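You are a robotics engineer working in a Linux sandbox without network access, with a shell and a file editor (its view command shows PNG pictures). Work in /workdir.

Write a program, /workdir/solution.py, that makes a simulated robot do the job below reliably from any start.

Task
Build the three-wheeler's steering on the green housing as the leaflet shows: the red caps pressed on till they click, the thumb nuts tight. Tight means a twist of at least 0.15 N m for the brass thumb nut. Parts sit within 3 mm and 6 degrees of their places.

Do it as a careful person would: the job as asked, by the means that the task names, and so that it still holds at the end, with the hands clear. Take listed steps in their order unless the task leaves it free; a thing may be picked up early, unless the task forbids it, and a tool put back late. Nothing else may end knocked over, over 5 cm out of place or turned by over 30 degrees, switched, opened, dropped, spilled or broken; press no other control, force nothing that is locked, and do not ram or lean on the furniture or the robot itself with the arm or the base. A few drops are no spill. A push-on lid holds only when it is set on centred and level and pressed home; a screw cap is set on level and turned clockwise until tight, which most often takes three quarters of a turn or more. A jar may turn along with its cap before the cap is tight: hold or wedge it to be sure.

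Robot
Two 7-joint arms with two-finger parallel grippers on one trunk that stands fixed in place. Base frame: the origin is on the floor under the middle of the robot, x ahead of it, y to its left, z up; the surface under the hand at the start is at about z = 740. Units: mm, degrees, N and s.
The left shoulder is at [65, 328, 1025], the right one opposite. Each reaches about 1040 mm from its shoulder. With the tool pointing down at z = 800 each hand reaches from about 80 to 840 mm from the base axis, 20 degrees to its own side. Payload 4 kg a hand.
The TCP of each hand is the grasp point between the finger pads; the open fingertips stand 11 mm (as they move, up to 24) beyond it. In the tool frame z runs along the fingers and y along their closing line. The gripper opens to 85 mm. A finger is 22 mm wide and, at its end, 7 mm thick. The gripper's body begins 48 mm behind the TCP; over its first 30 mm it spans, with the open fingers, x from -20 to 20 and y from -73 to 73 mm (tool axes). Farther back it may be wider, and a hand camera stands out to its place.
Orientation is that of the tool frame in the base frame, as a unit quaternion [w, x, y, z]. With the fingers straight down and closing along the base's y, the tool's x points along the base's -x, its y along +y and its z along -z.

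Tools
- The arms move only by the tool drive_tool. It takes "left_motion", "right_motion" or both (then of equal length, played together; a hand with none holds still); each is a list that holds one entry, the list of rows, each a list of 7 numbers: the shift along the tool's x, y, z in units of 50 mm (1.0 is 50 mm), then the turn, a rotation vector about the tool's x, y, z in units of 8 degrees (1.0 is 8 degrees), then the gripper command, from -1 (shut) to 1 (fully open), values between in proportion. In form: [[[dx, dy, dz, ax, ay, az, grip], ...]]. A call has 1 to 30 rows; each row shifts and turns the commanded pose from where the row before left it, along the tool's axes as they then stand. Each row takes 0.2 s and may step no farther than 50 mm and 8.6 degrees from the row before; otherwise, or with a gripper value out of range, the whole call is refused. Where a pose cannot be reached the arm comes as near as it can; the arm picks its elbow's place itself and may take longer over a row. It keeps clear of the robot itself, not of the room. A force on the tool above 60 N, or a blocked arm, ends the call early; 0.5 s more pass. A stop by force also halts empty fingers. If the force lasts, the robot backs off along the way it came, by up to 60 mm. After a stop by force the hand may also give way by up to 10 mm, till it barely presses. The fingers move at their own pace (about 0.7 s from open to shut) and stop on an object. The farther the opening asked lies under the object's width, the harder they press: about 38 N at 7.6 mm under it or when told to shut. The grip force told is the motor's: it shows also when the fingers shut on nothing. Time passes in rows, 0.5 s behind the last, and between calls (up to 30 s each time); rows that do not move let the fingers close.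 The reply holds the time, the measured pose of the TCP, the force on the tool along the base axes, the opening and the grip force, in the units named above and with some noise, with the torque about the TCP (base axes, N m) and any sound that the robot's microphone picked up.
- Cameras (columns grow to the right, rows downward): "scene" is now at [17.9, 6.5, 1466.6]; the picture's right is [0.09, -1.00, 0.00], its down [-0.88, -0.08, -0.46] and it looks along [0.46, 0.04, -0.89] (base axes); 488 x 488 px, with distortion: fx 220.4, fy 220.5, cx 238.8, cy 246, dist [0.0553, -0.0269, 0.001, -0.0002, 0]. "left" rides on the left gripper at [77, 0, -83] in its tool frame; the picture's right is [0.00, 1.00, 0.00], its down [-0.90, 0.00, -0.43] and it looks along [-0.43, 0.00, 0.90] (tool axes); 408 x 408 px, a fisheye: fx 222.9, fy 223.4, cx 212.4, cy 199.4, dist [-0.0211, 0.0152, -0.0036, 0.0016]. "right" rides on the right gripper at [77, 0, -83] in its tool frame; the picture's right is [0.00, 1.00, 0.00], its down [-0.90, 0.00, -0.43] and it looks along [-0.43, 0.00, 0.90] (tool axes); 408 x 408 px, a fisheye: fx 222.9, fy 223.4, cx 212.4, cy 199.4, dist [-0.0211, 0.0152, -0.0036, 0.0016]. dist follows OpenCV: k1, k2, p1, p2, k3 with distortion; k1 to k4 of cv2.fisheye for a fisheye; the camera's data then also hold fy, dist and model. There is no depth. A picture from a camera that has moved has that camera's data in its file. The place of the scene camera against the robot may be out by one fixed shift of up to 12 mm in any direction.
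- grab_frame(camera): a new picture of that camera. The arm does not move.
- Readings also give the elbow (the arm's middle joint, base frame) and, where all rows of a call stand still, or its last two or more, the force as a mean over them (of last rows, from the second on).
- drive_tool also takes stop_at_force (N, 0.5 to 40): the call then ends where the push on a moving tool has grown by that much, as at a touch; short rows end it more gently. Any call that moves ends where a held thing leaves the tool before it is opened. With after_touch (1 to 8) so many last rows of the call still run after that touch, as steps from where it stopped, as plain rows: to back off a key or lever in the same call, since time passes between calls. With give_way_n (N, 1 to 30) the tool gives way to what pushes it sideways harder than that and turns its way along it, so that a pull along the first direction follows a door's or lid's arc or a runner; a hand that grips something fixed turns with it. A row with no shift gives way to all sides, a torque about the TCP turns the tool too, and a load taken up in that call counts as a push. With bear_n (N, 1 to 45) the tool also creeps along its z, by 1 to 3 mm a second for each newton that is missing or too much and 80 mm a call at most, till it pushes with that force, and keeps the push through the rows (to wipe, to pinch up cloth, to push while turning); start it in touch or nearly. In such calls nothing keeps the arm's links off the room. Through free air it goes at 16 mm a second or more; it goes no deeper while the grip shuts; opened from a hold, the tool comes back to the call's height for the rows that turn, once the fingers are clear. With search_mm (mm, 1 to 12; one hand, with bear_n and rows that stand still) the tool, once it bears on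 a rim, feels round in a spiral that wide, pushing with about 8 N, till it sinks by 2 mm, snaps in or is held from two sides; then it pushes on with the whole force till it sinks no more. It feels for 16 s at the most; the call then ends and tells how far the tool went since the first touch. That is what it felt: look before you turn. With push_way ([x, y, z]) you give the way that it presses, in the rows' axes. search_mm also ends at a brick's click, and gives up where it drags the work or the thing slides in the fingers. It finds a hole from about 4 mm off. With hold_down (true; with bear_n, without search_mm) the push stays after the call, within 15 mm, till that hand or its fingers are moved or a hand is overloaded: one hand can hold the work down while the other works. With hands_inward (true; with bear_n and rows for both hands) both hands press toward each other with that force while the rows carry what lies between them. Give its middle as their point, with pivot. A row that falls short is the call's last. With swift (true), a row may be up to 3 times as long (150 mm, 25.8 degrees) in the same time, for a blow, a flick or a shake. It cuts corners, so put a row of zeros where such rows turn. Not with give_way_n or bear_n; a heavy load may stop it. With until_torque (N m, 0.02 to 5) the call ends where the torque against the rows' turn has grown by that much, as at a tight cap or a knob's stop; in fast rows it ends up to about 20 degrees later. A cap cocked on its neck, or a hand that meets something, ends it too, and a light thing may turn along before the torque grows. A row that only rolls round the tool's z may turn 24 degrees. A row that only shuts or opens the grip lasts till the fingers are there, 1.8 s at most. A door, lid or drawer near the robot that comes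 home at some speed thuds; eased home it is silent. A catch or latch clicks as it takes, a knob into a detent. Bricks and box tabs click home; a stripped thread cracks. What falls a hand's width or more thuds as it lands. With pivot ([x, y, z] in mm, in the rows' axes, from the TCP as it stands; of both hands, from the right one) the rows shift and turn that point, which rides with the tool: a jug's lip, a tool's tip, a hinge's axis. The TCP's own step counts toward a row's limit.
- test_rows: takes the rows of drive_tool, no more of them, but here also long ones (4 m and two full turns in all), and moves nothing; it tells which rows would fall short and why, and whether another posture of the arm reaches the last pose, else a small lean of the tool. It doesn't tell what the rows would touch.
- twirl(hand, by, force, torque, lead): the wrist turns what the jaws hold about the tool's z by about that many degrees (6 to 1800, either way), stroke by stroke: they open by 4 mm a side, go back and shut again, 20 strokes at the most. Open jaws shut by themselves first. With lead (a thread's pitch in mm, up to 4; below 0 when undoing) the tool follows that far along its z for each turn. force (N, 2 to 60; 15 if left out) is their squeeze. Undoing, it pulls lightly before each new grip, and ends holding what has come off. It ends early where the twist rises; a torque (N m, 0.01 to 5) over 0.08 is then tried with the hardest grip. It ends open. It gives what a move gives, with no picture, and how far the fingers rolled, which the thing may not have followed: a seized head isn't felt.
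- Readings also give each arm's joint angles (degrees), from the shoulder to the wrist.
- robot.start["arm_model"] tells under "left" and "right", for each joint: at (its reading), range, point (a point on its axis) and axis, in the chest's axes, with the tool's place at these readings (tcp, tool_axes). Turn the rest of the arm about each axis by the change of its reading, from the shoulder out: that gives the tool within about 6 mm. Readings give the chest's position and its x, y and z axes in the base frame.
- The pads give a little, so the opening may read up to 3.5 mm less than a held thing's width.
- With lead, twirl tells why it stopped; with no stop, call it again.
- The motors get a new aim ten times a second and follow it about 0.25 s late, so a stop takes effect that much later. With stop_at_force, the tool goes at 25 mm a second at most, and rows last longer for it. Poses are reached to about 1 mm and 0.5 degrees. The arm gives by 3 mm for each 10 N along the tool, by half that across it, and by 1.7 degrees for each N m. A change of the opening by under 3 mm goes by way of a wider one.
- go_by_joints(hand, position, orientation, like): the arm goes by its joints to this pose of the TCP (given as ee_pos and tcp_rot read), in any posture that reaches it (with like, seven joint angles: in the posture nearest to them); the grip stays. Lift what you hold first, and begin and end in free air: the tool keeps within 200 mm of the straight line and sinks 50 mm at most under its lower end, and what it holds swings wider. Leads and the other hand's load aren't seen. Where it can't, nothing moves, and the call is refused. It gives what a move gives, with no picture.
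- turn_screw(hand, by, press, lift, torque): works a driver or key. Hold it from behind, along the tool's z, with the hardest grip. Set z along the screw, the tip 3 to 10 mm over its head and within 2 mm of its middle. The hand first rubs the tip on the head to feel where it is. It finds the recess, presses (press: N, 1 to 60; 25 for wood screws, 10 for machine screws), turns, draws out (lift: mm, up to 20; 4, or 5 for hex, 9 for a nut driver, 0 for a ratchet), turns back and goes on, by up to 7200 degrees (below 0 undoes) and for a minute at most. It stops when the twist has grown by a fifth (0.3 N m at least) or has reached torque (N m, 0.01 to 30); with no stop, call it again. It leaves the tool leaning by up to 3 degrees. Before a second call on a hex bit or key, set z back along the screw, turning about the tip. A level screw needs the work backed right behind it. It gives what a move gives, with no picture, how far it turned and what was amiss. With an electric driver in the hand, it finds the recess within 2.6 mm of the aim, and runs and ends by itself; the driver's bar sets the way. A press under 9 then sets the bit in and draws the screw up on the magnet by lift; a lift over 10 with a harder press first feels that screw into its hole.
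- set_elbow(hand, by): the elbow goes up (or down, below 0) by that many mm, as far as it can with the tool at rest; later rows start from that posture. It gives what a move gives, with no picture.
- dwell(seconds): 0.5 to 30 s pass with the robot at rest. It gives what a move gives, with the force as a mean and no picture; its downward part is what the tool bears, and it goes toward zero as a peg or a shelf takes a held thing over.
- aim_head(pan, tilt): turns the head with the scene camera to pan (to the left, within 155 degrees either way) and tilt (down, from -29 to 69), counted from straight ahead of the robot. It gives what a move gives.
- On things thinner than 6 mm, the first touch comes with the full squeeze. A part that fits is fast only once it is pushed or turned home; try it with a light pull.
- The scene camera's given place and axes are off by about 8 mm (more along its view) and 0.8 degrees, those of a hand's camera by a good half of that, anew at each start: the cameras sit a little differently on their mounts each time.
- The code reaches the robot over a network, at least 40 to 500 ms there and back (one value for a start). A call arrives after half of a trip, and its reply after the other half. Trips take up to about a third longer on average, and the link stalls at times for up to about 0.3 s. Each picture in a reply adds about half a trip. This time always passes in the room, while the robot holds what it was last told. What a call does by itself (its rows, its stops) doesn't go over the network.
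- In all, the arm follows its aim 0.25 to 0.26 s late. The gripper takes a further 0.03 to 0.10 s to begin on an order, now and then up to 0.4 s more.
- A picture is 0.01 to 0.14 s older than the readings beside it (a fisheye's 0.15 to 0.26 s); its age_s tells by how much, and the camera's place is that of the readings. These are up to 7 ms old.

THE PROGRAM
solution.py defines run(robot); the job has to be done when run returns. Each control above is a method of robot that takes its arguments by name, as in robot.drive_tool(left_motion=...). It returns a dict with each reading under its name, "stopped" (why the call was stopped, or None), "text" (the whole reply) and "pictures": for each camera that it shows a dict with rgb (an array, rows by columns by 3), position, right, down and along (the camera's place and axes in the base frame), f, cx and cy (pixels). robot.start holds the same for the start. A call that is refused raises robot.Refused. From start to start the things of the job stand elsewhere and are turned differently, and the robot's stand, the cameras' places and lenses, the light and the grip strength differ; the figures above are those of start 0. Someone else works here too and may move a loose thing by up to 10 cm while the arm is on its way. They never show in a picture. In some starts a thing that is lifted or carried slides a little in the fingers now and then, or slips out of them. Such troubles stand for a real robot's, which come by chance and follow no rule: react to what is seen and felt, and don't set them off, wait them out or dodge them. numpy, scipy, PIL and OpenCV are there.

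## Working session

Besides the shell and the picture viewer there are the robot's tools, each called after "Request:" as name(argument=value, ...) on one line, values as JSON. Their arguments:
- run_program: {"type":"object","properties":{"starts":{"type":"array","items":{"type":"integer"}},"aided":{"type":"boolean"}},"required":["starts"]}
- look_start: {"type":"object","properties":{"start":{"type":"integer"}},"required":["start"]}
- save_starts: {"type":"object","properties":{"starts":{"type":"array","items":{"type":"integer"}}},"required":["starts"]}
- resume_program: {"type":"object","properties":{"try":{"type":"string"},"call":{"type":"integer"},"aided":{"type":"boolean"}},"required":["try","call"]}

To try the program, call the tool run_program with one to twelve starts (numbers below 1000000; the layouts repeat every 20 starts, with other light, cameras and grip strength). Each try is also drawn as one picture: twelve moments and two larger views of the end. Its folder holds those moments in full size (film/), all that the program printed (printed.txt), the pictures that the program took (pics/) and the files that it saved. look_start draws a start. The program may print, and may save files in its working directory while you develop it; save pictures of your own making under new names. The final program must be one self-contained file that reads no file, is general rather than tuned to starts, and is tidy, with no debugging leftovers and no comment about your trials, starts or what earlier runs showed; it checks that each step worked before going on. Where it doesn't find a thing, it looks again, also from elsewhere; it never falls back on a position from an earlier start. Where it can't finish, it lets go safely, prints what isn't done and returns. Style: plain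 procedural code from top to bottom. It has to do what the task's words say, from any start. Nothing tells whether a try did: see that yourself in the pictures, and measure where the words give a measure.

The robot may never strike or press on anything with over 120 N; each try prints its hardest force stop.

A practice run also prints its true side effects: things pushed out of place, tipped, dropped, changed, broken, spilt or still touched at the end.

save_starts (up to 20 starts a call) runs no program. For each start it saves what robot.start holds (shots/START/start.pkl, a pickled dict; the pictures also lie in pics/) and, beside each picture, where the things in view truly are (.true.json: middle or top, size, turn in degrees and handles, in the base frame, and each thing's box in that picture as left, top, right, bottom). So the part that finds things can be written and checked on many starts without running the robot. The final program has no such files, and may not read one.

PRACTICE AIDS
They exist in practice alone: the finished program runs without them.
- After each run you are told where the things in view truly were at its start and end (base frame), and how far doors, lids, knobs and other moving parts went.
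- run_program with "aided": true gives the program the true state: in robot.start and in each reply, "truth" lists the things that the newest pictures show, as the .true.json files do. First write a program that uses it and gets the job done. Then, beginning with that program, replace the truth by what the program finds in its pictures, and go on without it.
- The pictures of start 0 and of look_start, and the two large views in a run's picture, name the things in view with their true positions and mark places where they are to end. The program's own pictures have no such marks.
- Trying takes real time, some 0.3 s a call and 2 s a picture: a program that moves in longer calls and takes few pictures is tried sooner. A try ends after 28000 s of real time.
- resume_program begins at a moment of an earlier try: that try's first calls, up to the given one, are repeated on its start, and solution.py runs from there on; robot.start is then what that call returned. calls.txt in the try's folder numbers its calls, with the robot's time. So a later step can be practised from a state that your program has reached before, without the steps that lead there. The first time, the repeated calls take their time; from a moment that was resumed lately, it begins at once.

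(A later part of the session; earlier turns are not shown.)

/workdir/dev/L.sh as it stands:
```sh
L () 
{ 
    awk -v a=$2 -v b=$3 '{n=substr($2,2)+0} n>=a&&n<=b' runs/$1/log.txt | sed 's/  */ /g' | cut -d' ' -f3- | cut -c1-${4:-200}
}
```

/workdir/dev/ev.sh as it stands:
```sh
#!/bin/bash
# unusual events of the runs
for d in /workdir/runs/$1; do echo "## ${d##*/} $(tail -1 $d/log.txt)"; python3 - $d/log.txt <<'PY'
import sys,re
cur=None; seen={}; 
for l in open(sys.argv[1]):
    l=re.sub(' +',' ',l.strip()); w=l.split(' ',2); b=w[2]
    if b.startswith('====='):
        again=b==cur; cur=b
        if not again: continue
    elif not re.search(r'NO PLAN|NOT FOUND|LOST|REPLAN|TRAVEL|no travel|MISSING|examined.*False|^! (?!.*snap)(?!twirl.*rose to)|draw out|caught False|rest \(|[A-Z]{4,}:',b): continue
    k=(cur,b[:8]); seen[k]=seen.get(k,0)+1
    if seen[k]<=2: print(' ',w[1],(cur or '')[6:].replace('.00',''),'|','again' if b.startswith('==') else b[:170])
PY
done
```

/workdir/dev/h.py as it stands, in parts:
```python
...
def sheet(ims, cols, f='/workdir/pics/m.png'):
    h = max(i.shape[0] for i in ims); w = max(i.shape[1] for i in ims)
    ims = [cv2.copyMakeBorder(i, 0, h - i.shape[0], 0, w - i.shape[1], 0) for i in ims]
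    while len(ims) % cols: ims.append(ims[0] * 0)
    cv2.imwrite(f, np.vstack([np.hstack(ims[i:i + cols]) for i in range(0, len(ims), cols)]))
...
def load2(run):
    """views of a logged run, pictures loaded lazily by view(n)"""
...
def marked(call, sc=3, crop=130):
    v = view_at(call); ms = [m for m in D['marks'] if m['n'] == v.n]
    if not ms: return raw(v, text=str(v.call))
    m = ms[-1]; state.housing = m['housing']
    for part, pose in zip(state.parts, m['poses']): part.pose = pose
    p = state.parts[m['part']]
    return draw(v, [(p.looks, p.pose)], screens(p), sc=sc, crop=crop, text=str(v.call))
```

Request:
run_program(starts=[40,41,42,44,45,49,50,51,52,53,56,59], aided=true)

```text
start 40: the program ran to its end; ended at 2180 s after 871 calls; force stops 0; side effects: none; picture: runs/019_start40/film.png
truly, at the start (base frame, mm): white nylon bush middle [566.0, 331.0, 762.0], turned -90.0 degrees; pink wheel knuckle middle [792.0, 595.0, 770.0], turned -103.0 degrees; yellow return block middle [847.0, 374.0, 748.0], turned -150.0 degrees; white nylon bush middle [566.0, -59.0, 762.0], turned -90.0 degrees; pink wheel knuckle middle [496.0, -316.0, 772.0], turned 120.0 degrees; yellow return block middle [709.0, 6.0, 760.0], turned 58.0 degrees; silver track rod middle [683.0, 276.0, 769.0], turned -13.0 degrees; blue clamp plate middle [776.0, 31.0, 766.0], turned -90.0 degrees; orange reflector middle [725.0, 72.0, 766.0], turned -179.0 degrees; red push-on cap middle [566.0, 391.0, 766.0], turned 90.0 degrees; brass thumb nut middle [566.0, 451.0, 766.0], turned 90.0 degrees; red push-on cap middle [566.0, -119.0, 766.0], turned 90.0 degrees; brass thumb nut middle [566.0, -179.0, 766.0], turned 90.0 degrees; green steering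 housing middle [637.0, 136.0, 811.0], turned -90.0 degrees; steering board middle [666.0, 136.0, 776.0], turned -90.0 degrees
truly, at the end (base frame, mm): pink wheel knuckle middle [627.0, 231.0, 807.0], turned -91.0 degrees; yellow return block middle [581.0, 157.0, 800.0], turned -90.0 degrees; pink wheel knuckle middle [627.0, 46.0, 807.0], turned -90.0 degrees; yellow return block middle [581.0, 120.0, 800.0], turned 90.0 degrees; silver track rod middle [581.0, 139.0, 813.0], turned 90.0 degrees; blue clamp plate middle [631.0, 139.0, 825.0], turned -90.0 degrees; orange reflector middle [554.0, 139.0, 806.0], turned 90.0 degrees; red push-on cap middle [581.0, 208.0, 821.0], turned 61.0 degrees; brass thumb nut middle [631.0, 171.0, 835.0], turned 60.0 degrees; red push-on cap middle [581.0, 70.0, 821.0], turned 139.0 degrees; brass thumb nut middle [631.0, 107.0, 835.0], turned 62.0 degrees; red towel middle [475.0, -609.0, 759.0], its own corners [[379.0, -660.0, 758.0], [404.0, -528.0, 743.0], [414.0, -531.0, 758.0], [499.0, -680.0, 781.0]], 29% lying open; green steering housing middle [632.0, 139.0, 811.0], turned -90.0 degrees; steering board middle [661.0, 139.0, 776.0], turned -90.0 degrees
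The steering is built.

start 41: the program ran to its end; ended at 2034 s after 808 calls; force stops 0; side effects: none; picture: runs/019_start41/film.png
truly, at the start (base frame, mm): white nylon bush middle [616.0, 231.0, 762.0], turned -90.0 degrees; pink wheel knuckle middle [560.0, 181.0, 777.0], turned -11.0 degrees; yellow return block middle [637.0, -68.0, 760.0], turned -149.0 degrees; white nylon bush middle [616.0, -159.0, 762.0], turned -90.0 degrees; pink wheel knuckle middle [701.0, -278.0, 782.0], turned 12.0 degrees; yellow return block middle [518.0, -259.0, 748.0], turned -56.0 degrees; silver track rod middle [826.0, 141.0, 772.0], turned -90.0 degrees; blue clamp plate middle [826.0, -69.0, 766.0], turned -90.0 degrees; orange reflector middle [700.0, -178.0, 766.0], turned -179.0 degrees; red push-on cap middle [616.0, 291.0, 766.0], turned 90.0 degrees; brass thumb nut middle [616.0, 351.0, 766.0], turned 90.0 degrees; red push-on cap middle [616.0, -219.0, 766.0], turned 90.0 degrees; brass thumb nut middle [616.0, -279.0, 766.0], turned 90.0 degrees; green steering housing middle [688.0, 36.0, 811.0], turned -90.0 degrees; steering board middle [716.0, 36.0, 776.0], turned -90.0 degrees
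truly, at the end (base frame, mm): pink wheel knuckle middle [682.0, 129.0, 807.0], turned -90.0 degrees; yellow return block middle [636.0, 54.0, 800.0], turned 90.0 degrees; pink wheel knuckle middle [683.0, -56.0, 807.0], turned -90.0 degrees; yellow return block middle [637.0, 17.0, 800.0], turned -89.0 degrees; silver track rod middle [636.0, 36.0, 813.0], turned -89.0 degrees; blue clamp plate middle [686.0, 36.0, 825.0], turned -90.0 degrees; orange reflector middle [609.0, 35.0, 806.0], turned 91.0 degrees; red push-on cap middle [635.0, 104.0, 821.0], turned 161.0 degrees; brass thumb nut middle [686.0, 68.0, 835.0], turned 52.0 degrees; red push-on cap middle [637.0, -33.0, 821.0], turned -164.0 degrees; brass thumb nut middle [616.0, -279.0, 766.0], turned 90.0 degrees
Not fitted: nut

start 42: the program ran to its end; ended at 1643 s after 683 calls; force stops 0; side effects: none; picture: runs/019_start42/film.png
truly, at the start (base frame, mm): white nylon bush middle [566.0, 231.0, 762.0], turned -90.0 degrees; pink wheel knuckle middle [796.0, 519.0, 769.0], turned -2.0 degrees; yellow return block middle [524.0, 124.0, 760.0], turned -66.0 degrees; white nylon bush middle [566.0, -159.0, 762.0], turned -90.0 degrees; pink wheel knuckle middle [693.0, -305.0, 782.0], turned -7.0 degrees; yellow return block middle [628.0, -281.0, 760.0], turned -90.0 degrees; silver track rod middle [621.0, 457.0, 750.0], turned -18.0 degrees; blue clamp plate middle [776.0, -69.0, 766.0], turned -90.0 degrees; orange reflector middle [470.0, -15.0, 754.0], turned -177.0 degrees; red push-on cap middle [566.0, 291.0, 766.0], turned 90.0 degrees; brass thumb nut middle [566.0, 351.0, 766.0], turned 90.0 degrees; red push-on cap middle [566.0, -219.0, 766.0],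 turned 90.0 degrees; brass thumb nut middle [566.0, -279.0, 766.0], turned 90.0 degrees; green steering housing middle [637.0, 36.0, 811.0], turned -90.0 degrees; steering board middle [666.0, 36.0, 776.0], turned -90.0 degrees
truly, at the end (base frame, mm): pink wheel knuckle middle [620.0, 128.0, 809.0], turned -91.0 degrees; yellow return block middle [575.0, 54.0, 805.0], turned -89.0 degrees; pink wheel knuckle middle [622.0, -57.0, 809.0], turned -90.0 degrees; yellow return block middle [575.0, 17.0, 805.0], turned 92.0 degrees; silver track rod middle [575.0, 36.0, 817.0], turned -89.0 degrees; blue clamp plate middle [776.0, -69.0, 766.0], turned -90.0 degrees; orange reflector middle [548.0, 35.0, 812.0], turned -89.0 degrees; red push-on cap middle [566.0, 291.0, 766.0], turned 90.0 degrees; brass thumb nut middle [566.0, 351.0, 766.0], turned 90.0 degrees; red push-on cap middle [566.0, -219.0, 766.0], turned 90.0 degrees; brass thumb nut middle [566.0, -279.0, 766.0], turned 90.0 degrees
Not fitted: cap, cap, plate, nut, nut

start 44: the program ran to its end; ended at 1594 s after 666 calls; force stops 0; side effects: none; picture: runs/019_start44/film.png
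truly, at the start (base frame, mm): white nylon bush middle [516.0, 281.0, 762.0], turned -90.0 degrees; pink wheel knuckle middle [830.0, 401.0, 770.0], turned -12.0 degrees; yellow return block middle [558.0, 461.0, 760.0], turned 40.0 degrees; white nylon bush middle [516.0, -109.0, 762.0], turned -90.0 degrees; pink wheel knuckle middle [623.0, -275.0, 782.0], turned 131.0 degrees; yellow return block middle [468.0, -148.0, 760.0], turned -31.0 degrees; silver track rod middle [577.0, 264.0, 769.0], turned -106.0 degrees; blue clamp plate middle [726.0, -19.0, 766.0], turned -90.0 degrees; orange reflector middle [609.0, -71.0, 766.0], turned -171.0 degrees; red push-on cap middle [516.0, 341.0, 766.0], turned 90.0 degrees; brass thumb nut middle [516.0, 401.0, 766.0], turned 90.0 degrees; red push-on cap middle [516.0, -169.0, 766.0], turned 90.0 degrees; brass thumb nut middle [516.0, -229.0, 766.0], turned 90.0 degrees; green steering housing middle [587.0, 86.0, 811.0], turned -90.0 degrees; steering board middle [616.0, 86.0, 776.0], turned -90.0 degrees
truly, at the end (base frame, mm): pink wheel knuckle middle [581.0, 178.0, 807.0], turned -89.0 degrees; yellow return block middle [536.0, 103.0, 800.0], turned -89.0 degrees; pink wheel knuckle middle [584.0, -7.0, 807.0], turned -88.0 degrees; yellow return block middle [537.0, 67.0, 800.0], turned 91.0 degrees; silver track rod middle [536.0, 85.0, 813.0], turned 91.0 degrees; blue clamp plate middle [586.0, 87.0, 825.0], turned -89.0 degrees; orange reflector middle [508.0, 85.0, 806.0], turned -89.0 degrees; red push-on cap middle [535.0, 154.0, 821.0], turned 92.0 degrees; brass thumb nut middle [586.0, 118.0, 835.0], turned 55.0 degrees; red push-on cap middle [537.0, 16.0, 821.0], turned 176.0 degrees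; brass thumb nut middle [587.0, 54.0, 835.0], turned 54.0 degrees; green steering housing middle [588.0, 86.0, 811.0], turned -89.0 degrees; red towel middle [425.0, -659.0, 759.0], its own corners [[329.0, -710.0, 758.0], [354.0, -578.0, 743.0], [364.0, -581.0, 758.0], [449.0, -730.0, 781.0]], 29% lying open; steering board middle [616.0, 86.0, 776.0], turned -90.0 degrees
The steering is built.

start 45: the program ran to its end; ended at 1860 s after 736 calls; force stops 0; side effects: none; picture: runs/019_start45/film.png
truly, at the start (base frame, mm): white nylon bush middle [516.0, 231.0, 762.0], turned -90.0 degrees; pink wheel knuckle middle [701.0, 503.0, 770.0], turned 65.0 degrees; yellow return block middle [478.0, 195.0, 760.0], turned 24.0 degrees; white nylon bush middle [516.0, -159.0, 762.0], turned -90.0 degrees; pink wheel knuckle middle [881.0, -199.0, 777.0], turned 90.0 degrees; yellow return block middle [664.0, 147.0, 760.0], turned -102.0 degrees; silver track rod middle [655.0, 252.0, 769.0], turned 2.0 degrees; blue clamp plate middle [726.0, -69.0, 766.0], turned -90.0 degrees; orange reflector middle [658.0, -14.0, 766.0], turned -85.0 degrees; red push-on cap middle [516.0, 291.0, 766.0], turned 90.0 degrees; brass thumb nut middle [516.0, 351.0, 766.0], turned 90.0 degrees; red push-on cap middle [516.0, -219.0, 766.0], turned 90.0 degrees; brass thumb nut middle [516.0, -279.0, 766.0], turned 90.0 degrees; green steering housing middle [587.0, 36.0, 811.0], turned -90.0 degrees; steering board middle [616.0, 36.0, 776.0], turned -90.0 degrees
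truly, at the end (base frame, mm): pink wheel knuckle middle [581.0, 129.0, 807.0], turned -89.0 degrees; yellow return block middle [536.0, 54.0, 800.0], turned 91.0 degrees; pink wheel knuckle middle [583.0, -56.0, 807.0], turned -89.0 degrees; yellow return block middle [536.0, 17.0, 800.0], turned -89.0 degrees; silver track rod middle [535.0, 35.0, 813.0], turned -89.0 degrees; blue clamp plate middle [585.0, 37.0, 825.0], turned -89.0 degrees; orange reflector middle [508.0, 35.0, 806.0], turned -90.0 degrees; red push-on cap middle [535.0, 104.0, 821.0], turned 110.0 degrees; brass thumb nut middle [586.0, 68.0, 835.0], turned 55.0 degrees; red push-on cap middle [536.0, -33.0, 821.0], turned 169.0 degrees; brass thumb nut middle [586.0, 4.0, 835.0], turned 83.0 degrees; green steering housing middle [587.0, 36.0, 811.0], turned -89.0 degrees; red towel middle [425.0, -709.0, 759.0], its own corners [[329.0, -760.0, 758.0], [354.0, -628.0, 743.0], [364.0, -631.0, 758.0], [449.0, -780.0, 781.0]], 29% lying open
The steering is built.

start 49: the program ran to its end; ended at 1529 s after 656 calls; force stops 0; side effects: none; picture: runs/019_start49/film.png
truly, at the start (base frame, mm): white nylon bush middle [516.0, 131.0, 762.0], turned -90.0 degrees; pink wheel knuckle middle [574.0, 444.0, 770.0], turned -13.0 degrees; yellow return block middle [449.0, 195.0, 748.0], turned -7.0 degrees; white nylon bush middle [516.0, -259.0, 762.0], turned -90.0 degrees; pink wheel knuckle middle [727.0, -389.0, 782.0], turned -168.0 degrees; yellow return block middle [565.0, -233.0, 760.0], turned 47.0 degrees; silver track rod middle [658.0, 139.0, 769.0], turned 166.0 degrees; blue clamp plate middle [726.0, -169.0, 766.0], turned -90.0 degrees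; orange reflector middle [648.0, -142.0, 766.0], turned 71.0 degrees; red push-on cap middle [516.0, 191.0, 766.0], turned 90.0 degrees; brass thumb nut middle [516.0, 251.0, 766.0], turned 90.0 degrees; red push-on cap middle [516.0, -319.0, 766.0], turned 90.0 degrees; brass thumb nut middle [516.0, -379.0, 766.0], turned 90.0 degrees; green steering housing middle [588.0, -64.0, 811.0], turned -90.0 degrees; steering board middle [616.0, -64.0, 776.0], turned -90.0 degrees
truly, at the end (base frame, mm): pink wheel knuckle middle [581.0, 29.0, 807.0], turned -89.0 degrees; yellow return block middle [536.0, -46.0, 800.0], turned 91.0 degrees; pink wheel knuckle middle [584.0, -156.0, 807.0], turned -88.0 degrees; yellow return block middle [537.0, -83.0, 800.0], turned 91.0 degrees; silver track rod middle [536.0, -65.0, 813.0], turned 91.0 degrees; blue clamp plate middle [586.0, -63.0, 825.0], turned -89.0 degrees; orange reflector middle [509.0, -65.0, 806.0], turned 91.0 degrees; red push-on cap middle [535.0, 4.0, 821.0], turned 109.0 degrees; brass thumb nut middle [586.0, -32.0, 835.0], turned 61.0 degrees; red push-on cap middle [537.0, -134.0, 821.0], turned 154.0 degrees; brass thumb nut middle [586.0, -96.0, 835.0], turned 44.0 degrees; green steering housing middle [588.0, -64.0, 811.0], turned -89.0 degrees
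The steering is built.

start 50: the program ran to its end; ended at 1821 s after 680 calls; force stops 0; side effects: none; picture: runs/019_start50/film.png
truly, at the start (base frame, mm): white nylon bush middle [516.0, 231.0, 762.0], turned -90.0 degrees; pink wheel knuckle middle [457.0, 245.0, 777.0], turned -2.0 degrees; yellow return block middle [635.0, 147.0, 760.0], turned 95.0 degrees; white nylon bush middle [516.0, -159.0, 762.0], turned -90.0 degrees; pink wheel knuckle middle [835.0, -224.0, 770.0], turned -5.0 degrees; yellow return block middle [452.0, -12.0, 748.0], turned 79.0 degrees; silver track rod middle [708.0, 219.0, 770.0], turned -84.0 degrees; blue clamp plate middle [726.0, -69.0, 766.0], turned -90.0 degrees; orange reflector middle [668.0, 80.0, 766.0], turned -14.0 degrees; red push-on cap middle [516.0, 291.0, 766.0], turned 90.0 degrees; brass thumb nut middle [516.0, 351.0, 766.0], turned 90.0 degrees; red push-on cap middle [516.0, -219.0, 766.0], turned 90.0 degrees; brass thumb nut middle [516.0, -279.0, 766.0], turned 90.0 degrees; green steering housing middle [588.0, 36.0, 811.0], turned -90.0 degrees; steering board middle [616.0, 36.0, 776.0], turned -90.0 degrees
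truly, at the end (base frame, mm): pink wheel knuckle middle [582.0, 128.0, 807.0], turned -90.0 degrees; yellow return block middle [536.0, 54.0, 800.0], turned 90.0 degrees; pink wheel knuckle middle [583.0, -57.0, 807.0], turned -89.0 degrees; yellow return block middle [536.0, 17.0, 800.0], turned 91.0 degrees; silver track rod middle [536.0, 36.0, 813.0], turned -90.0 degrees; blue clamp plate middle [586.0, 35.0, 825.0], turned -90.0 degrees; orange reflector middle [508.0, 35.0, 806.0], turned 91.0 degrees; red push-on cap middle [535.0, 104.0, 821.0], turned 106.0 degrees; brass thumb nut middle [586.0, 68.0, 835.0], turned 71.0 degrees; red push-on cap middle [536.0, -33.0, 821.0], turned 175.0 degrees; brass thumb nut middle [586.0, 4.0, 835.0], turned 65.0 degrees; green steering housing middle [587.0, 36.0, 811.0], turned -90.0 degrees; red towel middle [425.0, -709.0, 759.0], its own corners [[329.0, -760.0, 758.0], [354.0, -628.0, 743.0], [364.0, -631.0, 758.0], [449.0, -781.0, 781.0]], 29% lying open
The steering is built.

start 51: the program ran to its end; ended at 1516 s after 641 calls; force stops 0; side effects: none; picture: runs/019_start51/film.png
truly, at the start (base frame, mm): white nylon bush middle [516.0, 231.0, 762.0], turned -90.0 degrees; pink wheel knuckle middle [763.0, 343.0, 781.0], turned -78.0 degrees; yellow return block middle [661.0, 308.0, 760.0], turned 162.0 degrees; white nylon bush middle [516.0, -159.0, 762.0], turned -90.0 degrees; pink wheel knuckle middle [376.0, -50.0, 770.0], turned 7.0 degrees; yellow return block middle [580.0, -343.0, 760.0], turned -177.0 degrees; silver track rod middle [650.0, 201.0, 769.0], turned -39.0 degrees; blue clamp plate middle [726.0, -69.0, 766.0], turned -90.0 degrees; orange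 reflector middle [517.0, -370.0, 743.0], turned 125.0 degrees; red push-on cap middle [516.0, 291.0, 766.0], turned 90.0 degrees; brass thumb nut middle [516.0, 351.0, 766.0], turned 90.0 degrees; red push-on cap middle [516.0, -219.0, 766.0], turned 90.0 degrees; brass thumb nut middle [516.0, -279.0, 766.0], turned 90.0 degrees; green steering housing middle [588.0, 36.0, 811.0], turned -90.0 degrees; steering board middle [616.0, 36.0, 776.0], turned -90.0 degrees
truly, at the end (base frame, mm): pink wheel knuckle middle [581.0, 128.0, 807.0], turned -89.0 degrees; yellow return block middle [536.0, 53.0, 800.0], turned 91.0 degrees; pink wheel knuckle middle [584.0, -57.0, 807.0], turned -88.0 degrees; yellow return block middle [536.0, 17.0, 800.0], turned -89.0 degrees; silver track rod middle [536.0, 35.0, 813.0], turned -89.0 degrees; blue clamp plate middle [586.0, 36.0, 825.0], turned -89.0 degrees; orange reflector middle [508.0, 35.0, 806.0], turned -89.0 degrees; red push-on cap middle [535.0, 103.0, 821.0], turned 100.0 degrees; brass thumb nut middle [586.0, 68.0, 835.0], turned 71.0 degrees; red push-on cap middle [537.0, -34.0, 821.0], turned 169.0 degrees; brass thumb nut middle [586.0, 4.0, 835.0], turned 60.0 degrees; green steering housing middle [588.0, 36.0, 811.0], turned -89.0 degrees; red towel middle [425.0, -709.0, 759.0], its own corners [[329.0, -760.0, 758.0], [354.0, -628.0, 743.0], [364.0, -631.0, 758.0], [449.0, -781.0, 781.0]], 29% lying open
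The steering is built.

start 52: the program ran to its end; ended at 1623 s after 628 calls; force stops 0; side effects: none; picture: runs/019_start52/film.png
truly, at the start (base frame, mm): white nylon bush middle [516.0, 181.0, 762.0], turned -90.0 degrees; pink wheel knuckle middle [616.0, 159.0, 782.0], turned -57.0 degrees; yellow return block middle [509.0, 357.0, 760.0], turned 4.0 degrees; white nylon bush middle [516.0, -209.0, 762.0], turned -90.0 degrees; pink wheel knuckle middle [881.0, -252.0, 770.0], turned -32.0 degrees; yellow return block middle [678.0, -94.0, 760.0], turned -179.0 degrees; silver track rod middle [689.0, 339.0, 769.0], turned -124.0 degrees; blue clamp plate middle [726.0, -119.0, 766.0], turned -90.0 degrees; orange reflector middle [611.0, -320.0, 766.0], turned 178.0 degrees; red push-on cap middle [516.0, 241.0, 766.0], turned 90.0 degrees; brass thumb nut middle [516.0, 301.0, 766.0], turned 90.0 degrees; red push-on cap middle [516.0, -269.0, 766.0], turned 90.0 degrees; brass thumb nut middle [516.0, -329.0, 766.0], turned 90.0 degrees; green steering housing middle [588.0, -14.0, 811.0], turned -90.0 degrees; steering board middle [616.0, -14.0, 776.0], turned -90.0 degrees
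truly, at the end (base frame, mm): pink wheel knuckle middle [581.0, 78.0, 807.0], turned -89.0 degrees; yellow return block middle [535.0, 3.0, 800.0], turned -89.0 degrees; pink wheel knuckle middle [584.0, -107.0, 807.0], turned -89.0 degrees; yellow return block middle [536.0, -33.0, 800.0], turned -89.0 degrees; silver track rod middle [536.0, -15.0, 813.0], turned -89.0 degrees; blue clamp plate middle [586.0, -14.0, 825.0], turned -89.0 degrees; orange reflector middle [508.0, -16.0, 806.0], turned 90.0 degrees; red push-on cap middle [535.0, 53.0, 821.0], turned 117.0 degrees; brass thumb nut middle [586.0, 18.0, 835.0], turned 55.0 degrees; red push-on cap middle [537.0, -84.0, 821.0], turned 174.0 degrees; brass thumb nut middle [586.0, -46.0, 835.0], turned 69.0 degrees
The steering is built.

start 53: the program ran to its end; ended at 1623 s after 616 calls; force stops 0; side effects: none; picture: runs/019_start53/film.png
truly, at the start (base frame, mm): white nylon bush middle [566.0, 281.0, 762.0], turned -90.0 degrees; pink wheel knuckle middle [749.0, 411.0, 801.0], turned -26.0 degrees; yellow return block middle [611.0, -22.0, 760.0], turned -83.0 degrees; white nylon bush middle [566.0, -109.0, 762.0], turned -90.0 degrees; pink wheel knuckle middle [669.0, -368.0, 772.0], turned -99.0 degrees; yellow return block middle [502.0, -35.0, 748.0], turned -120.0 degrees; silver track rod middle [604.0, 271.0, 769.0], turned 92.0 degrees; blue clamp plate middle [776.0, -19.0, 766.0], turned -90.0 degrees; orange reflector middle [473.0, -115.0, 754.0], turned -74.0 degrees; red push-on cap middle [566.0, 341.0, 766.0], turned 90.0 degrees; brass thumb nut middle [566.0, 401.0, 766.0], turned 90.0 degrees; red push-on cap middle [566.0, -169.0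, 766.0], turned 90.0 degrees; brass thumb nut middle [566.0, -229.0, 766.0], turned 90.0 degrees; green steering housing middle [638.0, 86.0, 811.0], turned -90.0 degrees; steering board middle [666.0, 86.0, 776.0], turned -90.0 degrees
truly, at the end (base frame, mm): white nylon bush middle [636.0, 153.0, 794.0], turned -168.0 degrees; pink wheel knuckle middle [631.0, 178.0, 807.0], turned -89.0 degrees; yellow return block middle [586.0, 103.0, 800.0], turned 91.0 degrees; pink wheel knuckle middle [634.0, -7.0, 807.0], turned -88.0 degrees; yellow return block middle [587.0, 66.0, 800.0], turned -89.0 degrees; silver track rod middle [586.0, 84.0, 813.0], turned -89.0 degrees; blue clamp plate middle [637.0, 85.0, 825.0], turned -89.0 degrees; orange reflector middle [559.0, 84.0, 806.0], turned -90.0 degrees; red push-on cap middle [585.0, 153.0, 821.0], turned 102.0 degrees; brass thumb nut middle [636.0, 117.0, 835.0], turned 62.0 degrees; red push-on cap middle [587.0, 15.0, 821.0], turned 177.0 degrees; brass thumb nut middle [636.0, 53.0, 835.0], turned 53.0 degrees; red towel middle [475.0, -659.0, 759.0], its own corners [[379.0, -710.0, 758.0], [404.0, -578.0, 743.0], [414.0, -581.0, 758.0], [499.0, -731.0, 781.0]], 29% lying open; green steering housing middle [638.0, 85.0, 811.0], turned -89.0 degrees
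The steering is built.

start 56: the program ran to its end; ended at 1804 s after 735 calls; force stops 0; side effects: none; picture: runs/019_start56/film.png
truly, at the start (base frame, mm): white nylon bush middle [516.0, 231.0, 762.0], turned -90.0 degrees; pink wheel knuckle middle [626.0, 382.0, 782.0], turned -161.0 degrees; yellow return block middle [442.0, 184.0, 748.0], turned 87.0 degrees; white nylon bush middle [516.0, -159.0, 762.0], turned -90.0 degrees; pink wheel knuckle middle [607.0, -187.0, 782.0], turned -95.0 degrees; yellow return block middle [652.0, -26.0, 760.0], turned -165.0 degrees; silver track rod middle [672.0, 191.0, 770.0], turned -16.0 degrees; blue clamp plate middle [726.0, -69.0, 766.0], turned -90.0 degrees; orange reflector middle [442.0, 10.0, 743.0], turned 44.0 degrees; red push-on cap middle [516.0, 291.0, 766.0], turned 90.0 degrees; brass thumb nut middle [516.0, 351.0, 766.0], turned 90.0 degrees; red push-on cap middle [516.0, -219.0, 766.0], turned 90.0 degrees; brass thumb nut middle [516.0, -279.0, 766.0], turned 90.0 degrees; green steering housing middle [588.0, 36.0, 811.0], turned -90.0 degrees; steering board middle [616.0, 36.0, 776.0], turned -90.0 degrees
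truly, at the end (base frame, mm): pink wheel knuckle middle [584.0, 129.0, 807.0], turned -91.0 degrees; yellow return block middle [537.0, 55.0, 800.0], turned 90.0 degrees; pink wheel knuckle middle [582.0, -56.0, 807.0], turned -90.0 degrees; yellow return block middle [536.0, 18.0, 800.0], turned 89.0 degrees; silver track rod middle [536.0, 37.0, 813.0], turned -91.0 degrees; blue clamp plate middle [587.0, 35.0, 825.0], turned -90.0 degrees; orange reflector middle [508.0, 37.0, 806.0], turned -91.0 degrees; red push-on cap middle [537.0, 105.0, 821.0], turned 95.0 degrees; brass thumb nut middle [586.0, 68.0, 835.0], turned 68.0 degrees; red push-on cap middle [535.0, -32.0, 821.0], turned 164.0 degrees; brass thumb nut middle [586.0, 4.0, 835.0], turned -87.0 degrees; green steering housing middle [588.0, 36.0, 811.0], turned -91.0 degrees; red towel middle [425.0, -709.0, 759.0], its own corners [[329.0, -760.0, 758.0], [354.0, -628.0, 743.0], [364.0, -631.0, 758.0], [449.0, -781.0, 781.0]], 29% lying open
The steering is built.

start 59: the program ran to its end; ended at 1605 s after 707 calls; force stops 0; side effects: none; picture: runs/019_start59/film.png
truly, at the start (base frame, mm): white nylon bush middle [516.0, 231.0, 762.0], turned -90.0 degrees; pink wheel knuckle middle [664.0, 485.0, 770.0], turned -41.0 degrees; yellow return block middle [484.0, 186.0, 760.0], turned -88.0 degrees; white nylon bush middle [516.0, -159.0, 762.0], turned -90.0 degrees; pink wheel knuckle middle [803.0, -341.0, 772.0], turned 109.0 degrees; yellow return block middle [527.0, -366.0, 748.0], turned -124.0 degrees; silver track rod middle [726.0, 141.0, 772.0], turned -90.0 degrees; blue clamp plate middle [726.0, -69.0, 766.0], turned -90.0 degrees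; orange reflector middle [417.0, -243.0, 754.0], turned 70.0 degrees; red push-on cap middle [516.0, 291.0, 766.0], turned 90.0 degrees; brass thumb nut middle [516.0, 351.0, 766.0], turned 90.0 degrees; red push-on cap middle [516.0, -219.0, 766.0], turned 90.0 degrees; brass thumb nut middle [516.0, -279.0, 766.0], turned 90.0 degrees; green steering housing middle [587.0, 36.0, 811.0], turned -90.0 degrees; steering board middle [616.0, 36.0, 776.0], turned -90.0 degrees; teal t-shirt middle [726.0, -488.0, 775.0], its own corners (two of the hem, then the upper outer ends) [[731.0, -407.0, 742.0], [749.0, -483.0, 741.0], [628.0, -504.0, 741.0], [799.0, -427.0, 743.0]], the middle of its top edge [674.0, -580.0, 742.0], 17% lying open
truly, at the end (base frame, mm): pink wheel knuckle middle [583.0, 129.0, 807.0], turned -91.0 degrees; yellow return block middle [536.0, 55.0, 800.0], turned -91.0 degrees; pink wheel knuckle middle [582.0, -56.0, 807.0], turned -90.0 degrees; yellow return block middle [536.0, 19.0, 800.0], turned -91.0 degrees; silver track rod middle [536.0, 37.0, 813.0], turned -91.0 degrees; blue clamp plate middle [586.0, 37.0, 825.0], turned -90.0 degrees; orange reflector middle [508.0, 37.0, 806.0], turned 89.0 degrees; red push-on cap middle [537.0, 106.0, 821.0], turned 102.0 degrees; brass thumb nut middle [586.0, 68.0, 835.0], turned 69.0 degrees; red push-on cap middle [535.0, -32.0, 821.0], turned 161.0 degrees; brass thumb nut middle [586.0, 4.0, 835.0], turned 67.0 degrees; green steering housing middle [587.0, 36.0, 811.0], turned -91.0 degrees; red towel middle [425.0, -709.0, 759.0], its own corners [[329.0, -760.0, 758.0], [354.0, -628.0, 743.0], [364.0, -631.0, 758.0], [449.0, -780.0, 781.0]], 29% lying open
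The steering is built.
```

```bash
cd /workdir; dev/ev.sh '019*'
```

```text
## 019_start40  2179.8 #871 END cpu 75.77
  #96 block 18 | MOVE left 26 plain cost 7.51 stand 0 tool [ 0.4 -0.6 -0.7] rest ([ 15. 470. -44.] [0. 0. 1.])
  #99 block 18 | again
  #114 block 18 | MOVE left 26 plain cost 9.87 stand 0 tool [ 0.4 -0.6 -0.7] rest ([ 15. 470. -44.] [0. 0. 1.])
  #119 block 18 | again
  #381 knuckle 68 | MOVE left 24 deep cost 14.36 stand 0 tool [ 0.1 0.6 -0.8] rest ([-219.2 80.9 -29.5] [-0.6 0.6 -0.6])
  #402 knuckle 68 | again
  #414 knuckle 68 | MOVE left 24 plain cost 8.22 stand 0 tool [-0.6 -0.6 -0.6] rest ([-228.7 183. -43.4] [-0.6 0.6 0.6])
  #433 knuckle 68 | again
  #480 knuckle -68 | MOVE right 24 deep cost 8.22 stand 0 tool [-0.1 0.6 -0.8] rest ([-225. -382.4 -40.7] [-0.8 -0.6 0. ])
  #496 knuckle -68 | again
  #698 plate 0 | ! drive_tool [] stopped in row 8 (left hand): the held thing left the tool; the commanded pose is now the [0.8, 0.7, 0.3] [-0.1, -0.9, 0.1]
  #698 plate 0 | TRAVEL FAILED [-5.5 8.4 82.5] [ 0. -0.5 -0.9] 141.60 0.46 [ -4.3 64.5 -18.1 30.9 -13.7 79.5 -100.2] [ -3. 46.7 -0. 76.4 -35.3 59.9 -74.5]
  #698 plate 0 | LOST
  #700 plate 0 | again
## 019_start41  2033.8 #808 END cpu 119.46
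  #309 knuckle -68 | REPLAN False (0.00 True)
  #454 cap 68 | again
  #467 cap 68 | MOVE right 12 plain cost 13.67 stand 0 tool [ 0. -0. -1.] rest ([-175.2 -400.4 -39.6] [1. 0. 0.])
  #480 cap 68 | again
  #491 cap 68 | MOVE right 15.00 plain cost 8.32 stand 0 tool [ 0.3 0.6 -0.7] rest ([-175. 100. -41.] [0. 0. 1.])
  #590 plate 0 | MOVE right 32 makeshift cost 16.52 stand 0 tool [ 0.2 0.3 -0.9] rest ([-215. -100. -36.] [0. 0. 1.])
  #609 plate 0 | again
  #712 nut -32 | NO PLAN
  #712 nut -32 | again
  #718 nut -32 | NO PLAN
  #718 nut -32 | again
## 019_start42  1643.3 #683 END cpu 167.11
  #131 block -18 | MOVE right 26 plain cost 9.08 stand 0 tool [ 0.2 -0.1 -1. ] rest ([ 15. -180. -32.] [0. 0. 1.])
  #148 block -18 | again
  #269 knuckle 68 | MOVE left 24 deep cost 15.00 stand 36 tool [-0.4 0.7 -0.5] rest ([-225. 282.4 -40.7] [-0.8 0.6 0. ])
  #281 knuckle 68 | REPLAN False (12.06 False)
  #285 knuckle 68 | again
  #291 knuckle 68 | MOVE left 24 deep cost 6.66 stand 0 tool [-0.6 -0.4 -0.7] rest ([-184.6 218.6 -43.4] [-0.6 0.6 0.6])
  #308 knuckle 68 | again
  #346 knuckle 68 | HOUSING: 0.56 0.85 [-1.7 2.5 0.9 -0. 2.6 -2.7]
  #406 rod 0 | MOVE left 28 plain cost 12.62 stand 0 tool [-0. -0. -1.] rest ([-215. 302.5 -43.1] [1. 0. 0.1])
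  #425 rod 0 | again
  #476 cap 68 | NO PLAN
  #482 cap 68 | again
  #489 cap 68 | NO PLAN
  #495 cap 68 | again
## 019_start44  1594.1 #666 END cpu 48.14
  #224 bush -68 | again
  #239 bush -68 | ! drive_tool [] stopped in row 1 (right hand): the held thing left the tool; the commanded pose is now the [-0.5, -0.6, 1.0] [-0.3, 0.5, 0.6]
  #241 bush -68 | again
  #285 knuckle 68 | CLEAR: rod
  #299 knuckle 68 | MOVE left 28 plain cost 3.82 stand 0 tool [-0. 0. -1.] rest ([-215.2 0.4 -37. ] [0. 0.2 1. ])
  #338 knuckle 68 | REPLAN False (1.05 True)
## 019_start45  1859.7 #736 END cpu 55.86
  #45  | ? knuckle MISSING
  #60 reflector 0 | draw out [-5. -8.7 0. ]
  #286 knuckle -68 | SEARCH: left overview []
  #295 knuckle -68 | SEARCH: right overview [(np.float64(0.88), array([ 286.8, -226.8, 8.9]))]
  #302 knuckle -68 | MOVE right 7 plain cost 32.44 stand 0 tool [ 0.4 0.8 -0.5] rest ([-266. -10.4 8. ] [0. 1. 0.])
  #316 knuckle -68 | draw out [ -0. -35. 0.]
  #327 knuckle -68 | again
  #340 knuckle -68 | MOVE left 24 plain cost 23.29 stand 0 tool [ 0. 0. -1.] rest ([-204.6 -6. 8. ] [0. 1. 0.])
  #354 knuckle -68 | again
  #363 knuckle -68 | MOVE left 7 plain cost 20.42 stand 0 tool [-0.4 -0.7 -0.5] rest ([-232.6 35. -40.7] [-0.8 -0.6 0. ])
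## 019_start49  1529.1 #656 END cpu 50.37
  #251 knuckle 68 | MOVE left 24 deep cost 15.73 stand 12 tool [-0.6 0.1 -0.8] rest ([-174.2 280.9 -29.5] [-0.6 0.6 -0.6])
  #273 knuckle 68 | again
  #283 knuckle 68 | MOVE left 24 plain cost 9.03 stand 0 tool [-0.6 -0.4 -0.7] rest ([-196.4 369.6 -43.4] [-0.6 0.6 0.6])
  #304 knuckle 68 | again
  #524 plate 0 | REPLAN False (0.00 True)
## 019_start50  1820.6 #680 END cpu 49.89
  #56 reflector 0 | MOVE left 40 plain cost 11.96 stand 0 tool [-0.2 -0.7 -0.7] rest ([ 15. 470. -38.] [0. 0. 1.])
  #79 reflector 0 | again
  #154 block -18 | MOVE right 26 plain cost 7.16 stand 0 tool [-0. 0. -1.] rest ([-175. -100. -44.] [0. 0. 1.])
  #170 block -18 | again
  #341 knuckle -68 | MOVE right 24 deep cost 14.82 stand 12 tool [ 0.6 -0.1 -0.8] rest ([-174.2 -280.9 -29.5] [-0.6 -0.6 -0.6])
  #352 knuckle -68 | draw out [-5. -8.7 0. ]
  #362 knuckle -68 | again
  #369 knuckle -68 | MOVE right 24 plain cost 8.21 stand 0 tool [-0.6 0.6 -0.6] rest ([-183.7 -383. -43.4] [-0.6 -0.6 0.6])
  #382 knuckle -68 | again
## 019_start51  1515.5 #641 END cpu 44.81
  #51 reflector 0 | MOVE right 40 plain cost 15.62 stand 0 tool [ 0.6 0.4 -0.7] rest ([ 15. -180. -26.] [0. 0. 1.])
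  #75 reflector 0 | again
  #273 knuckle 68 | TRAVEL FAILED [-246.6 -375.4 208. ] [-0. 0. -1.] 9.28 1.08 [ 6.2 0.4 -9.3 116.7 0.4 62.7 45.7] [ -2. -0.4 -0. 116.1 0. 64.4 48. ]
## 019_start52  1622.8 #628 END cpu 48.09
  #275 knuckle -68 | MOVE right 24 deep cost 18.46 stand 12 tool [ 0.7 0.2 -0.7] rest ([-174.9 -423.1 -26.4] [ 0. -0.6 -0.8])
  #286 knuckle -68 | draw out [-17.5 -30.3 0. ]
  #295 knuckle -68 | again
  #308 knuckle -68 | MOVE right 24 deep cost 11.85 stand 0 tool [ 0. 0.8 -0.6] rest ([-220.8 -402.2 -40.7] [-0.8 -0.6 0. ])
  #320 knuckle -68 | again
## 019_start53  1623.0 #616 END cpu 44.61
  #228 knuckle 68 | CLEAR: rod
  #237 knuckle 68 | MOVE left 28 plain cost 3.82 stand 0 tool [-0. 0. -1.] rest ([-215.4 -99.8 -37. ] [0. 0.2 1. ])
  #296 knuckle -68 | MOVE right 24 deep cost 8.82 stand 0 tool [-0.1 -0.6 -0.8] rest ([-225. -382.4 -40.7] [-0.8 -0.6 0. ])
  #312 knuckle -68 | again
## 019_start56  1803.7 #735 END cpu 65.80
  #52 reflector 0 | MOVE left 28 makeshift cost 29.25 stand 0 tool [-0. -0. -1.] rest ([-260. 0. -48.5] [1. 0. 0.])
  #65 reflector 0 | again
  #73 reflector 0 | MOVE left 40 plain cost 12.63 stand 0 tool [-0.4 -0.6 -0.7] rest ([-215. -100. -38.] [0. 0. 1.])
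  #94 reflector 0 | again
  #625 nut -32 | ! drive_tool ['heard: thud'] stopped in row 11 (right hand): the held thing left the tool; the commanded pose is now th [-0.1, -0.3, -0.1] [0.8, 1.8, 1.1]
  #625 nut -32 | TRAVEL FAILED [ -0.3 -31.2 86.2] [ 0. -0. -1.] 199.90 6.55 [13.4 35. 3.5 80.9 -2.3 64. 11.5] [32.9 50. 0. 60.2 -0.8 68.7 33.7]
  #625 nut -32 | LOST
  #627 nut -32 | again
  #639 nut -32 | MOVE right 24 plain cost 17.03 stand 0 tool [ 0.2 0.7 -0.7] rest ([ 16. -468.2 -36.8] [1. 0. 0.])
  #654 nut -32 | again
  #662 nut -32 | MOVE right 24 plain cost 8.77 stand 0 tool [ 0.3 0.6 -0.7] rest ([ 15. -180. -30.7] [0. 0. 1.])
## 019_start59  1604.5 #707 END cpu 48.53
  #65 reflector 0 | ! drive_tool ['heard: thud'] stopped in row 11 (right hand): the held thing left the tool; the commanded pose is now th [-1.0, -0.3, -0.6] [-0.8, 0.6, -0.1]
  #65 reflector 0 | TRAVEL FAILED [-77.7 0.3 62.5] [ 0. -0. -1.] 166.18 10.82 [ 32.2 33.7 -10.7 97.3 7.6 49.5 29.3] [39.5 46.1 0. 73. -0.4 60.6 39.7]
  #65 reflector 0 | LOST
  #67 reflector 0 | again
  #273 knuckle 68 | MOVE left 24 deep cost 15.23 stand 24 tool [-0.4 0.4 -0.8] rest ([-174.2 180.9 -29.5] [-0.6 0.6 -0.6])
  #288 knuckle 68 | REPLAN False (13.72 False)
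  #293 knuckle 68 | again
  #303 knuckle 68 | MOVE left 24 plain cost 8.23 stand 0 tool [-0.6 -0.6 -0.6] rest ([-183.7 283. -43.4] [-0.6 0.6 0.6])
  #322 knuckle 68 | again
  #371 knuckle -68 | MOVE right 24 deep cost 6.93 stand 24 tool [ 0.1 0.7 -0.7] rest ([-186.8 -416.3 -46.1] [ 0. -0.6 0.8])
  #390 knuckle -68 | again
```

```bash
cd /workdir && source dev/L.sh; L 019_start42 308 365 230; echo; L 019_start41 700 714; grep -h ' board ' runs/019_start41/log.txt runs/014_start1/log.txt; grep -h 'housing' runs/019_start40/log.txt | awk '{print $2,$4,$6,$7,$8,$9,$10,$11,$12}' | head -14
```

```text
#308 ===== knuckle 68.00
#313 elbow 10.70 320.39
#316 examined knuckle [-215.5 199.6 -9.5] True
#316 ? knuckle [-199.3 212.5 -20.1] tilt 54 [-0.6 0.6 0.6] truth [-198.6 212.3 -20.1] err [-0.7 0.3 0. ] tilt 55 yaw 46.00
#316 MOVE left 24 deep cost 1.09 stand 0 tool [ 0. -0.7 -0.7] rest None
#318 recheck 0.89 98.98 [ 0. -0.6 0. ]
#322 gripped 24.10 24 [ 0.4 -0.5 -0.5]
#324 hold 0.85 98.40 [ 0.3 -0.1 0.5 -0.1 0.1 -0.4] slid 0.85 99.14 [ 0.3 -0.1 0.5 -0.1 0.2 -0.4]
#324 intool knuckle [-4. 24. 35.6] err [ 0.4 -0.8 -0.2] tilt 54 54
#326 housing 0.87 82.06 [-0.3 -0.3 0. 0. 0. 0. ]
#326 hold 0.74 74.61 [ 0.3 0.4 0. -0.6 5.6 0.5] slid 0.74 75.47 [ 0.5 0.4 0.1 -0.6 6.6 0.4]
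#326 intool knuckle [-3.4 23. 35.3] err [-0.8 0.5 0.5] tilt 6 1
#332 lowered [ 0.4 -0.3 29.4 -0.3 -0.1 -0.1] [-0.3, -0.9, -2.0] True
#334 searched [ 3.7 2.6 0.8 -0.2 -3.6 1.5]
#339 elbow 10.90 412.14
#345 elbow -9.10 405.69
#346 HOUSING: 0.56 0.85 [-1.7 2.5 0.9 -0. 2.6 -2.7]
#346 housing 0.85 304.07 [-1.7 2.5 0.9 -0. 2.6 -2.7]
#346 sits 0.68 229.33 [-0.3 -0.7 -0. -1.5 1.2 3.2]
#346 ? knuckle [-1.5 94.7 16.3] tilt 4 [-0.1 -0. 1. ] truth [-1.9 94.8 16.9] err [ 0.4 -0.1 -0.6] tilt 4 yaw -89.00
#346 checkpoint 6
#346 ===== knuckle -68.00
#360 examined knuckle [ 76.6 -340.4 3.1] True
#360 ? knuckle [ 57.3 -341.4 -9.8] tilt 35 [ 0. -0.6 0.8] truth [ 56.9 -341.2 -9.7] err [ 0.4 -0.2 -0.1] tilt 35 yaw -7.00
#360 MOVE right 24 deep cost 1.41 stand 24 tool [ 0.6 -0.1 -0.8] rest None
#362 recheck 0.78 84.52 [0.2 0. 0. ]

#700 elbow 14.20 443.86
#705 housing 0.82 277.54 [0.2 0.1 0. 0. 0. 0.5]
#705 sits 0.78 59.75 [-0.4 0.1 0.5 -0.1 0.2 -0.5]
#705 ? nut [-0.4 32.2 43.5] tilt 0 [-0. -0. 1.] truth [-0.1 32. 43.3] err [-0.3 0.2 0.1] tilt 0 yaw 52.00
#705 checkpoint 12
#705 ===== nut -32.00
#712 examined nut [ -70.7 -314.7 -23.3] True
#712 ? nut [ -70.3 -315.5 -25.7] tilt 0 [-0. 0. 1.] truth [ -70.3 -315.2 -25.3] err [ 0. -0.3 -0.4] tilt 0 yaw 90.00
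#712 makeshift False
#712 NO PLAN
#712 ===== nut -32.00
   59.7 #24 board [686.2  36.  791.7] [0.  0.  0.1] [  -2.6  -32.5 -104. ] [ 0.3 -0.2 -0.1] [0.8 0.9 0.9]
  102.4 #47 board [686.5  36.2 791.3] [ 0.  0. -0.] [   1.5  -36.2 -105.5] [-0.2  0.  -0.2] [0.9 1.  1. ]
   55.4 #25 board [686.3  36.4 791.5] [0.  0.  0.2] [   2.2  -34.4 -105.3] [-0.6 -0.1  0.2] [1.  1.  1.1]
   85.0 #44 board [686.4  36.4 792.4] [ 0.   0.  -0.2] [  -6.3  -34.4 -112.1] [-0.9  0.2  0.2] [1.  1.  1.1]
#67 0.95 [-0.8 0.2 0. 0. 0. -0.1] 
#85 0.90 [-0.9 0.5 0. 0. 0. -0. ]
#229 0.88 [-5. 2.5 0. 0. 0. 0.6] 
#248 0.91 [-5.3 2.3 0. 0. 0. 0.5] 
#269 0.93 [-5. 1.7 0. 0. 0. 0.7] 
#283 0.93 [-5.6 1.3 0. 0. 0. 1.1] 
#306 0.85 [-5.4 1.9 0. 0. 0. 0.8] 
#327 0.85 [-5.3 1.9 0. 0. 0. 0.9] 
#353 0.86 [-5.1 1.8 0. 0. 0. 0.4] 
#372 0.88 [-5.5 2.4 0. 0. 0. 0.8] 
#456 0.84 [-5.2 2.6 0. 0. 0. 0.9] 
#473 0.82 [-5.1 3. 0. 0. 0. 0.1] 
#519 0.85 [-5.5 2.7 0. 0. 0. 0.2] 
#536 0.85 [-4.5 1.8 0. 0. 0. 0.4] 
```

```bash
cd /workdir && export OMP_NUM_THREADS=1 OPENBLAS_NUM_THREADS=1; cat > dev/d14.py <<'EOF'
exec(open('/workdir/dev/h.py').read())
load2('019_start42')
ims=[marked(324,3,200),marked(326,3,200)]
sheet(ims,2)
EOF
python3 dev/d14.py; grep -h -B1 'intool knuckle' runs/019*/log.txt runs/015*/log.txt | grep -v '^--' | paste - - | sed 's/  */ /g' | awk '{print $2,$4,$(NF-1),$NF}' | awk '$4<12' | tr '\n' '|'; source dev/L.sh; echo; L 019_start40 88 232 170 | grep -v 'elbow\|examined\|=====' | head -60
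```

```text
#456 0.73 2 2|#519 0.72 1 0|#250 0.76 2 1|#311 0.82 0 0|#326 0.74 6 1|#371 0.77 11 11|#373 0.82 2 2|#382 0.81 3 3|#338 0.90 2 2|#340 0.72 1 0|#381 0.78 0 1|#256 0.84 6 7|#260 0.78 1 0|#440 0.84 1 1|#329 0.69 2 0|#367 0.73 1 1|#310 0.75 1 1|#401 0.85 1 1|#299 0.75 2 2|#344 0.75 2 0|#346 0.84 2 1|#247 0.72 3 1|#341 0.72 1 0|#270 0.89 3 3|#272 0.75 1 1|#335 0.67 1 1|#324 0.72 0 0|#362 0.84 1 1|#347 0.79 2 1|#419 0.84 1 0|#319 0.78 1 1|#383 0.79 0 1|#227 0.75 1 0|#282 0.82 1 1|#286 0.78 1 1|#446 0.84 1 1|#289 0.75 0 1|#379 0.82 0 1|#261 0.78 2 2|#356 0.84 0 1|#249 0.85 4 3|#251 0.76 3 1|#319 0.69 1 1|#267 0.76 1 0|#299 0.83 11 11|#301 0.83 1 1|#404 0.78 3 1|#451 0.81 1 1|#264 0.91 11 10|#267 0.84 0 0|#368 0.78 0 1|#310 0.91 10 10|#312 0.76 1 1|#354 0.78 1 1|#298 0.72 1 0|#329 0.82 10 10|#331 0.84 0 1|
#96 ? block [210.9 237.8 -44. ] tilt 0 [ 0. -0. 1.] truth [210.9 237.4 -43.6] err [-0. 0.4 -0.4] tilt 0 yaw -150.00
#96 MOVE left 26 plain cost 7.51 stand 0 tool [ 0.4 -0.6 -0.7] rest ([ 15. 470. -44.] [0. 0. 1.])
#99 recheck 0.00 -22.00 [0. 0. 0.]
#114 ? block [231.3 235.6 -44. ] tilt 0 [0. 0. 1.] truth [231.9 235.4 -43.6] err [-0.5 0.3 -0.4] tilt 0 yaw -148.00
#114 MOVE left 26 plain cost 9.87 stand 0 tool [ 0.4 -0.6 -0.7] rest ([ 15. 470. -44.] [0. 0. 1.])
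#119 recheck 0.00 -21.60 [0. 0. 0.]
#130 ? block [243. 235.1 -44. ] tilt 0 [-0. 0. 1.] truth [242.9 235.4 -43.6] err [ 0.1 -0.3 -0.4] tilt 0 yaw -147.00
#130 makeshift True
#130 MOVE left 26 makeshift cost 18.85 stand 0 tool [ 0.5 -0.3 -0.8] rest ([-175. -100. -44.] [0. 0. 1.])
#136 recheck 0.79 22.33 [ 0.4 -0.6 0. ]
#139 gripped 34.60 26 [-1.4 1.2 0. ]
#151 ? block [242.8 234.8 -44. ] tilt 0 [-0. 0. 1.] truth [242.9 235.4 -43.6] err [-0.1 -0.6 -0.4] tilt 0 yaw -147.00
#151 MOVE left 26 plain cost 11.77 stand 0 tool [ 0.4 -0.6 -0.7] rest ([ 15. 470. -44.] [0. 0. 1.])
#155 recheck 0.81 22.27 [ 0.2 -0.5 0. ]
#158 gripped 35.30 26 [ 0.4 -0.2 -0. ]
#177 ? block [242.8 235. -44. ] tilt 0 [ 0. -0. 1.] truth [242.9 235.4 -43.6] err [-0. -0.4 -0.4] tilt 0 yaw -147.00
#177 MOVE left 26 plain cost 11.20 stand 0 tool [ 0.4 -0.6 -0.7] rest ([ 15. 470. -44.] [0. 0. 1.])
#181 recheck 0.94 29.39 [ 0.3 -0.4 0. ]
#192 gripped 26.10 26 [ 0.6 1. -0.1]
#194 hold 0.91 22.89 [ 0.2 0. 0.3 0.3 0.2 -0.3] slid 0.92 23.59 [-0.2 -0. 0.7 0.5 -0.2 -0.5]
#194 intool block [-5.9 -0.7 25.5] err [0.1 0.8 1.1] tilt 0 0
#202 set down [ 15.8 471.2 -43.3] 0.63
#213 ? block [ 16. 470.4 -44. ] tilt 0 [0. 0. 1.] truth [ 16.3 470.8 -43.6] err [-0.3 -0.4 -0.4] tilt 0 yaw -1.00
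#213 MOVE left 26 plain cost 0.20 stand 0 tool [-0. 0. -1.] rest None
#216 recheck 0.95 31.82 [-0.3 -0.4 0. ]
#224 gripped 26.00 26 [-0.2 -0.7 -0. ]
#226 hold 0.96 25.84 [ 0.2 -0. 0.1 -0.1 -0.5 0.1] slid 0.98 26.75 [-0.1 -0. 0.5 -0.1 -1.9 0.2]
#226 intool block [-0.3 -0.5 24.5] err [ 0.5 0.5 -0.3] tilt 1 0
#229 housing 0.88 181.59 [-5. 2.5 0. 0. 0. 0.6]
#229 hold 0.68 12.69 [-0. 0. 0. -0.1 -0.3 0.1] slid 0.68 13.22 [-0.1 0.1 0.3 -0.1 -1.6 0.2]
#229 intool block [-0.2 0.1 24.2] err [ 0.3 -0.1 0. ] tilt 0 1
```

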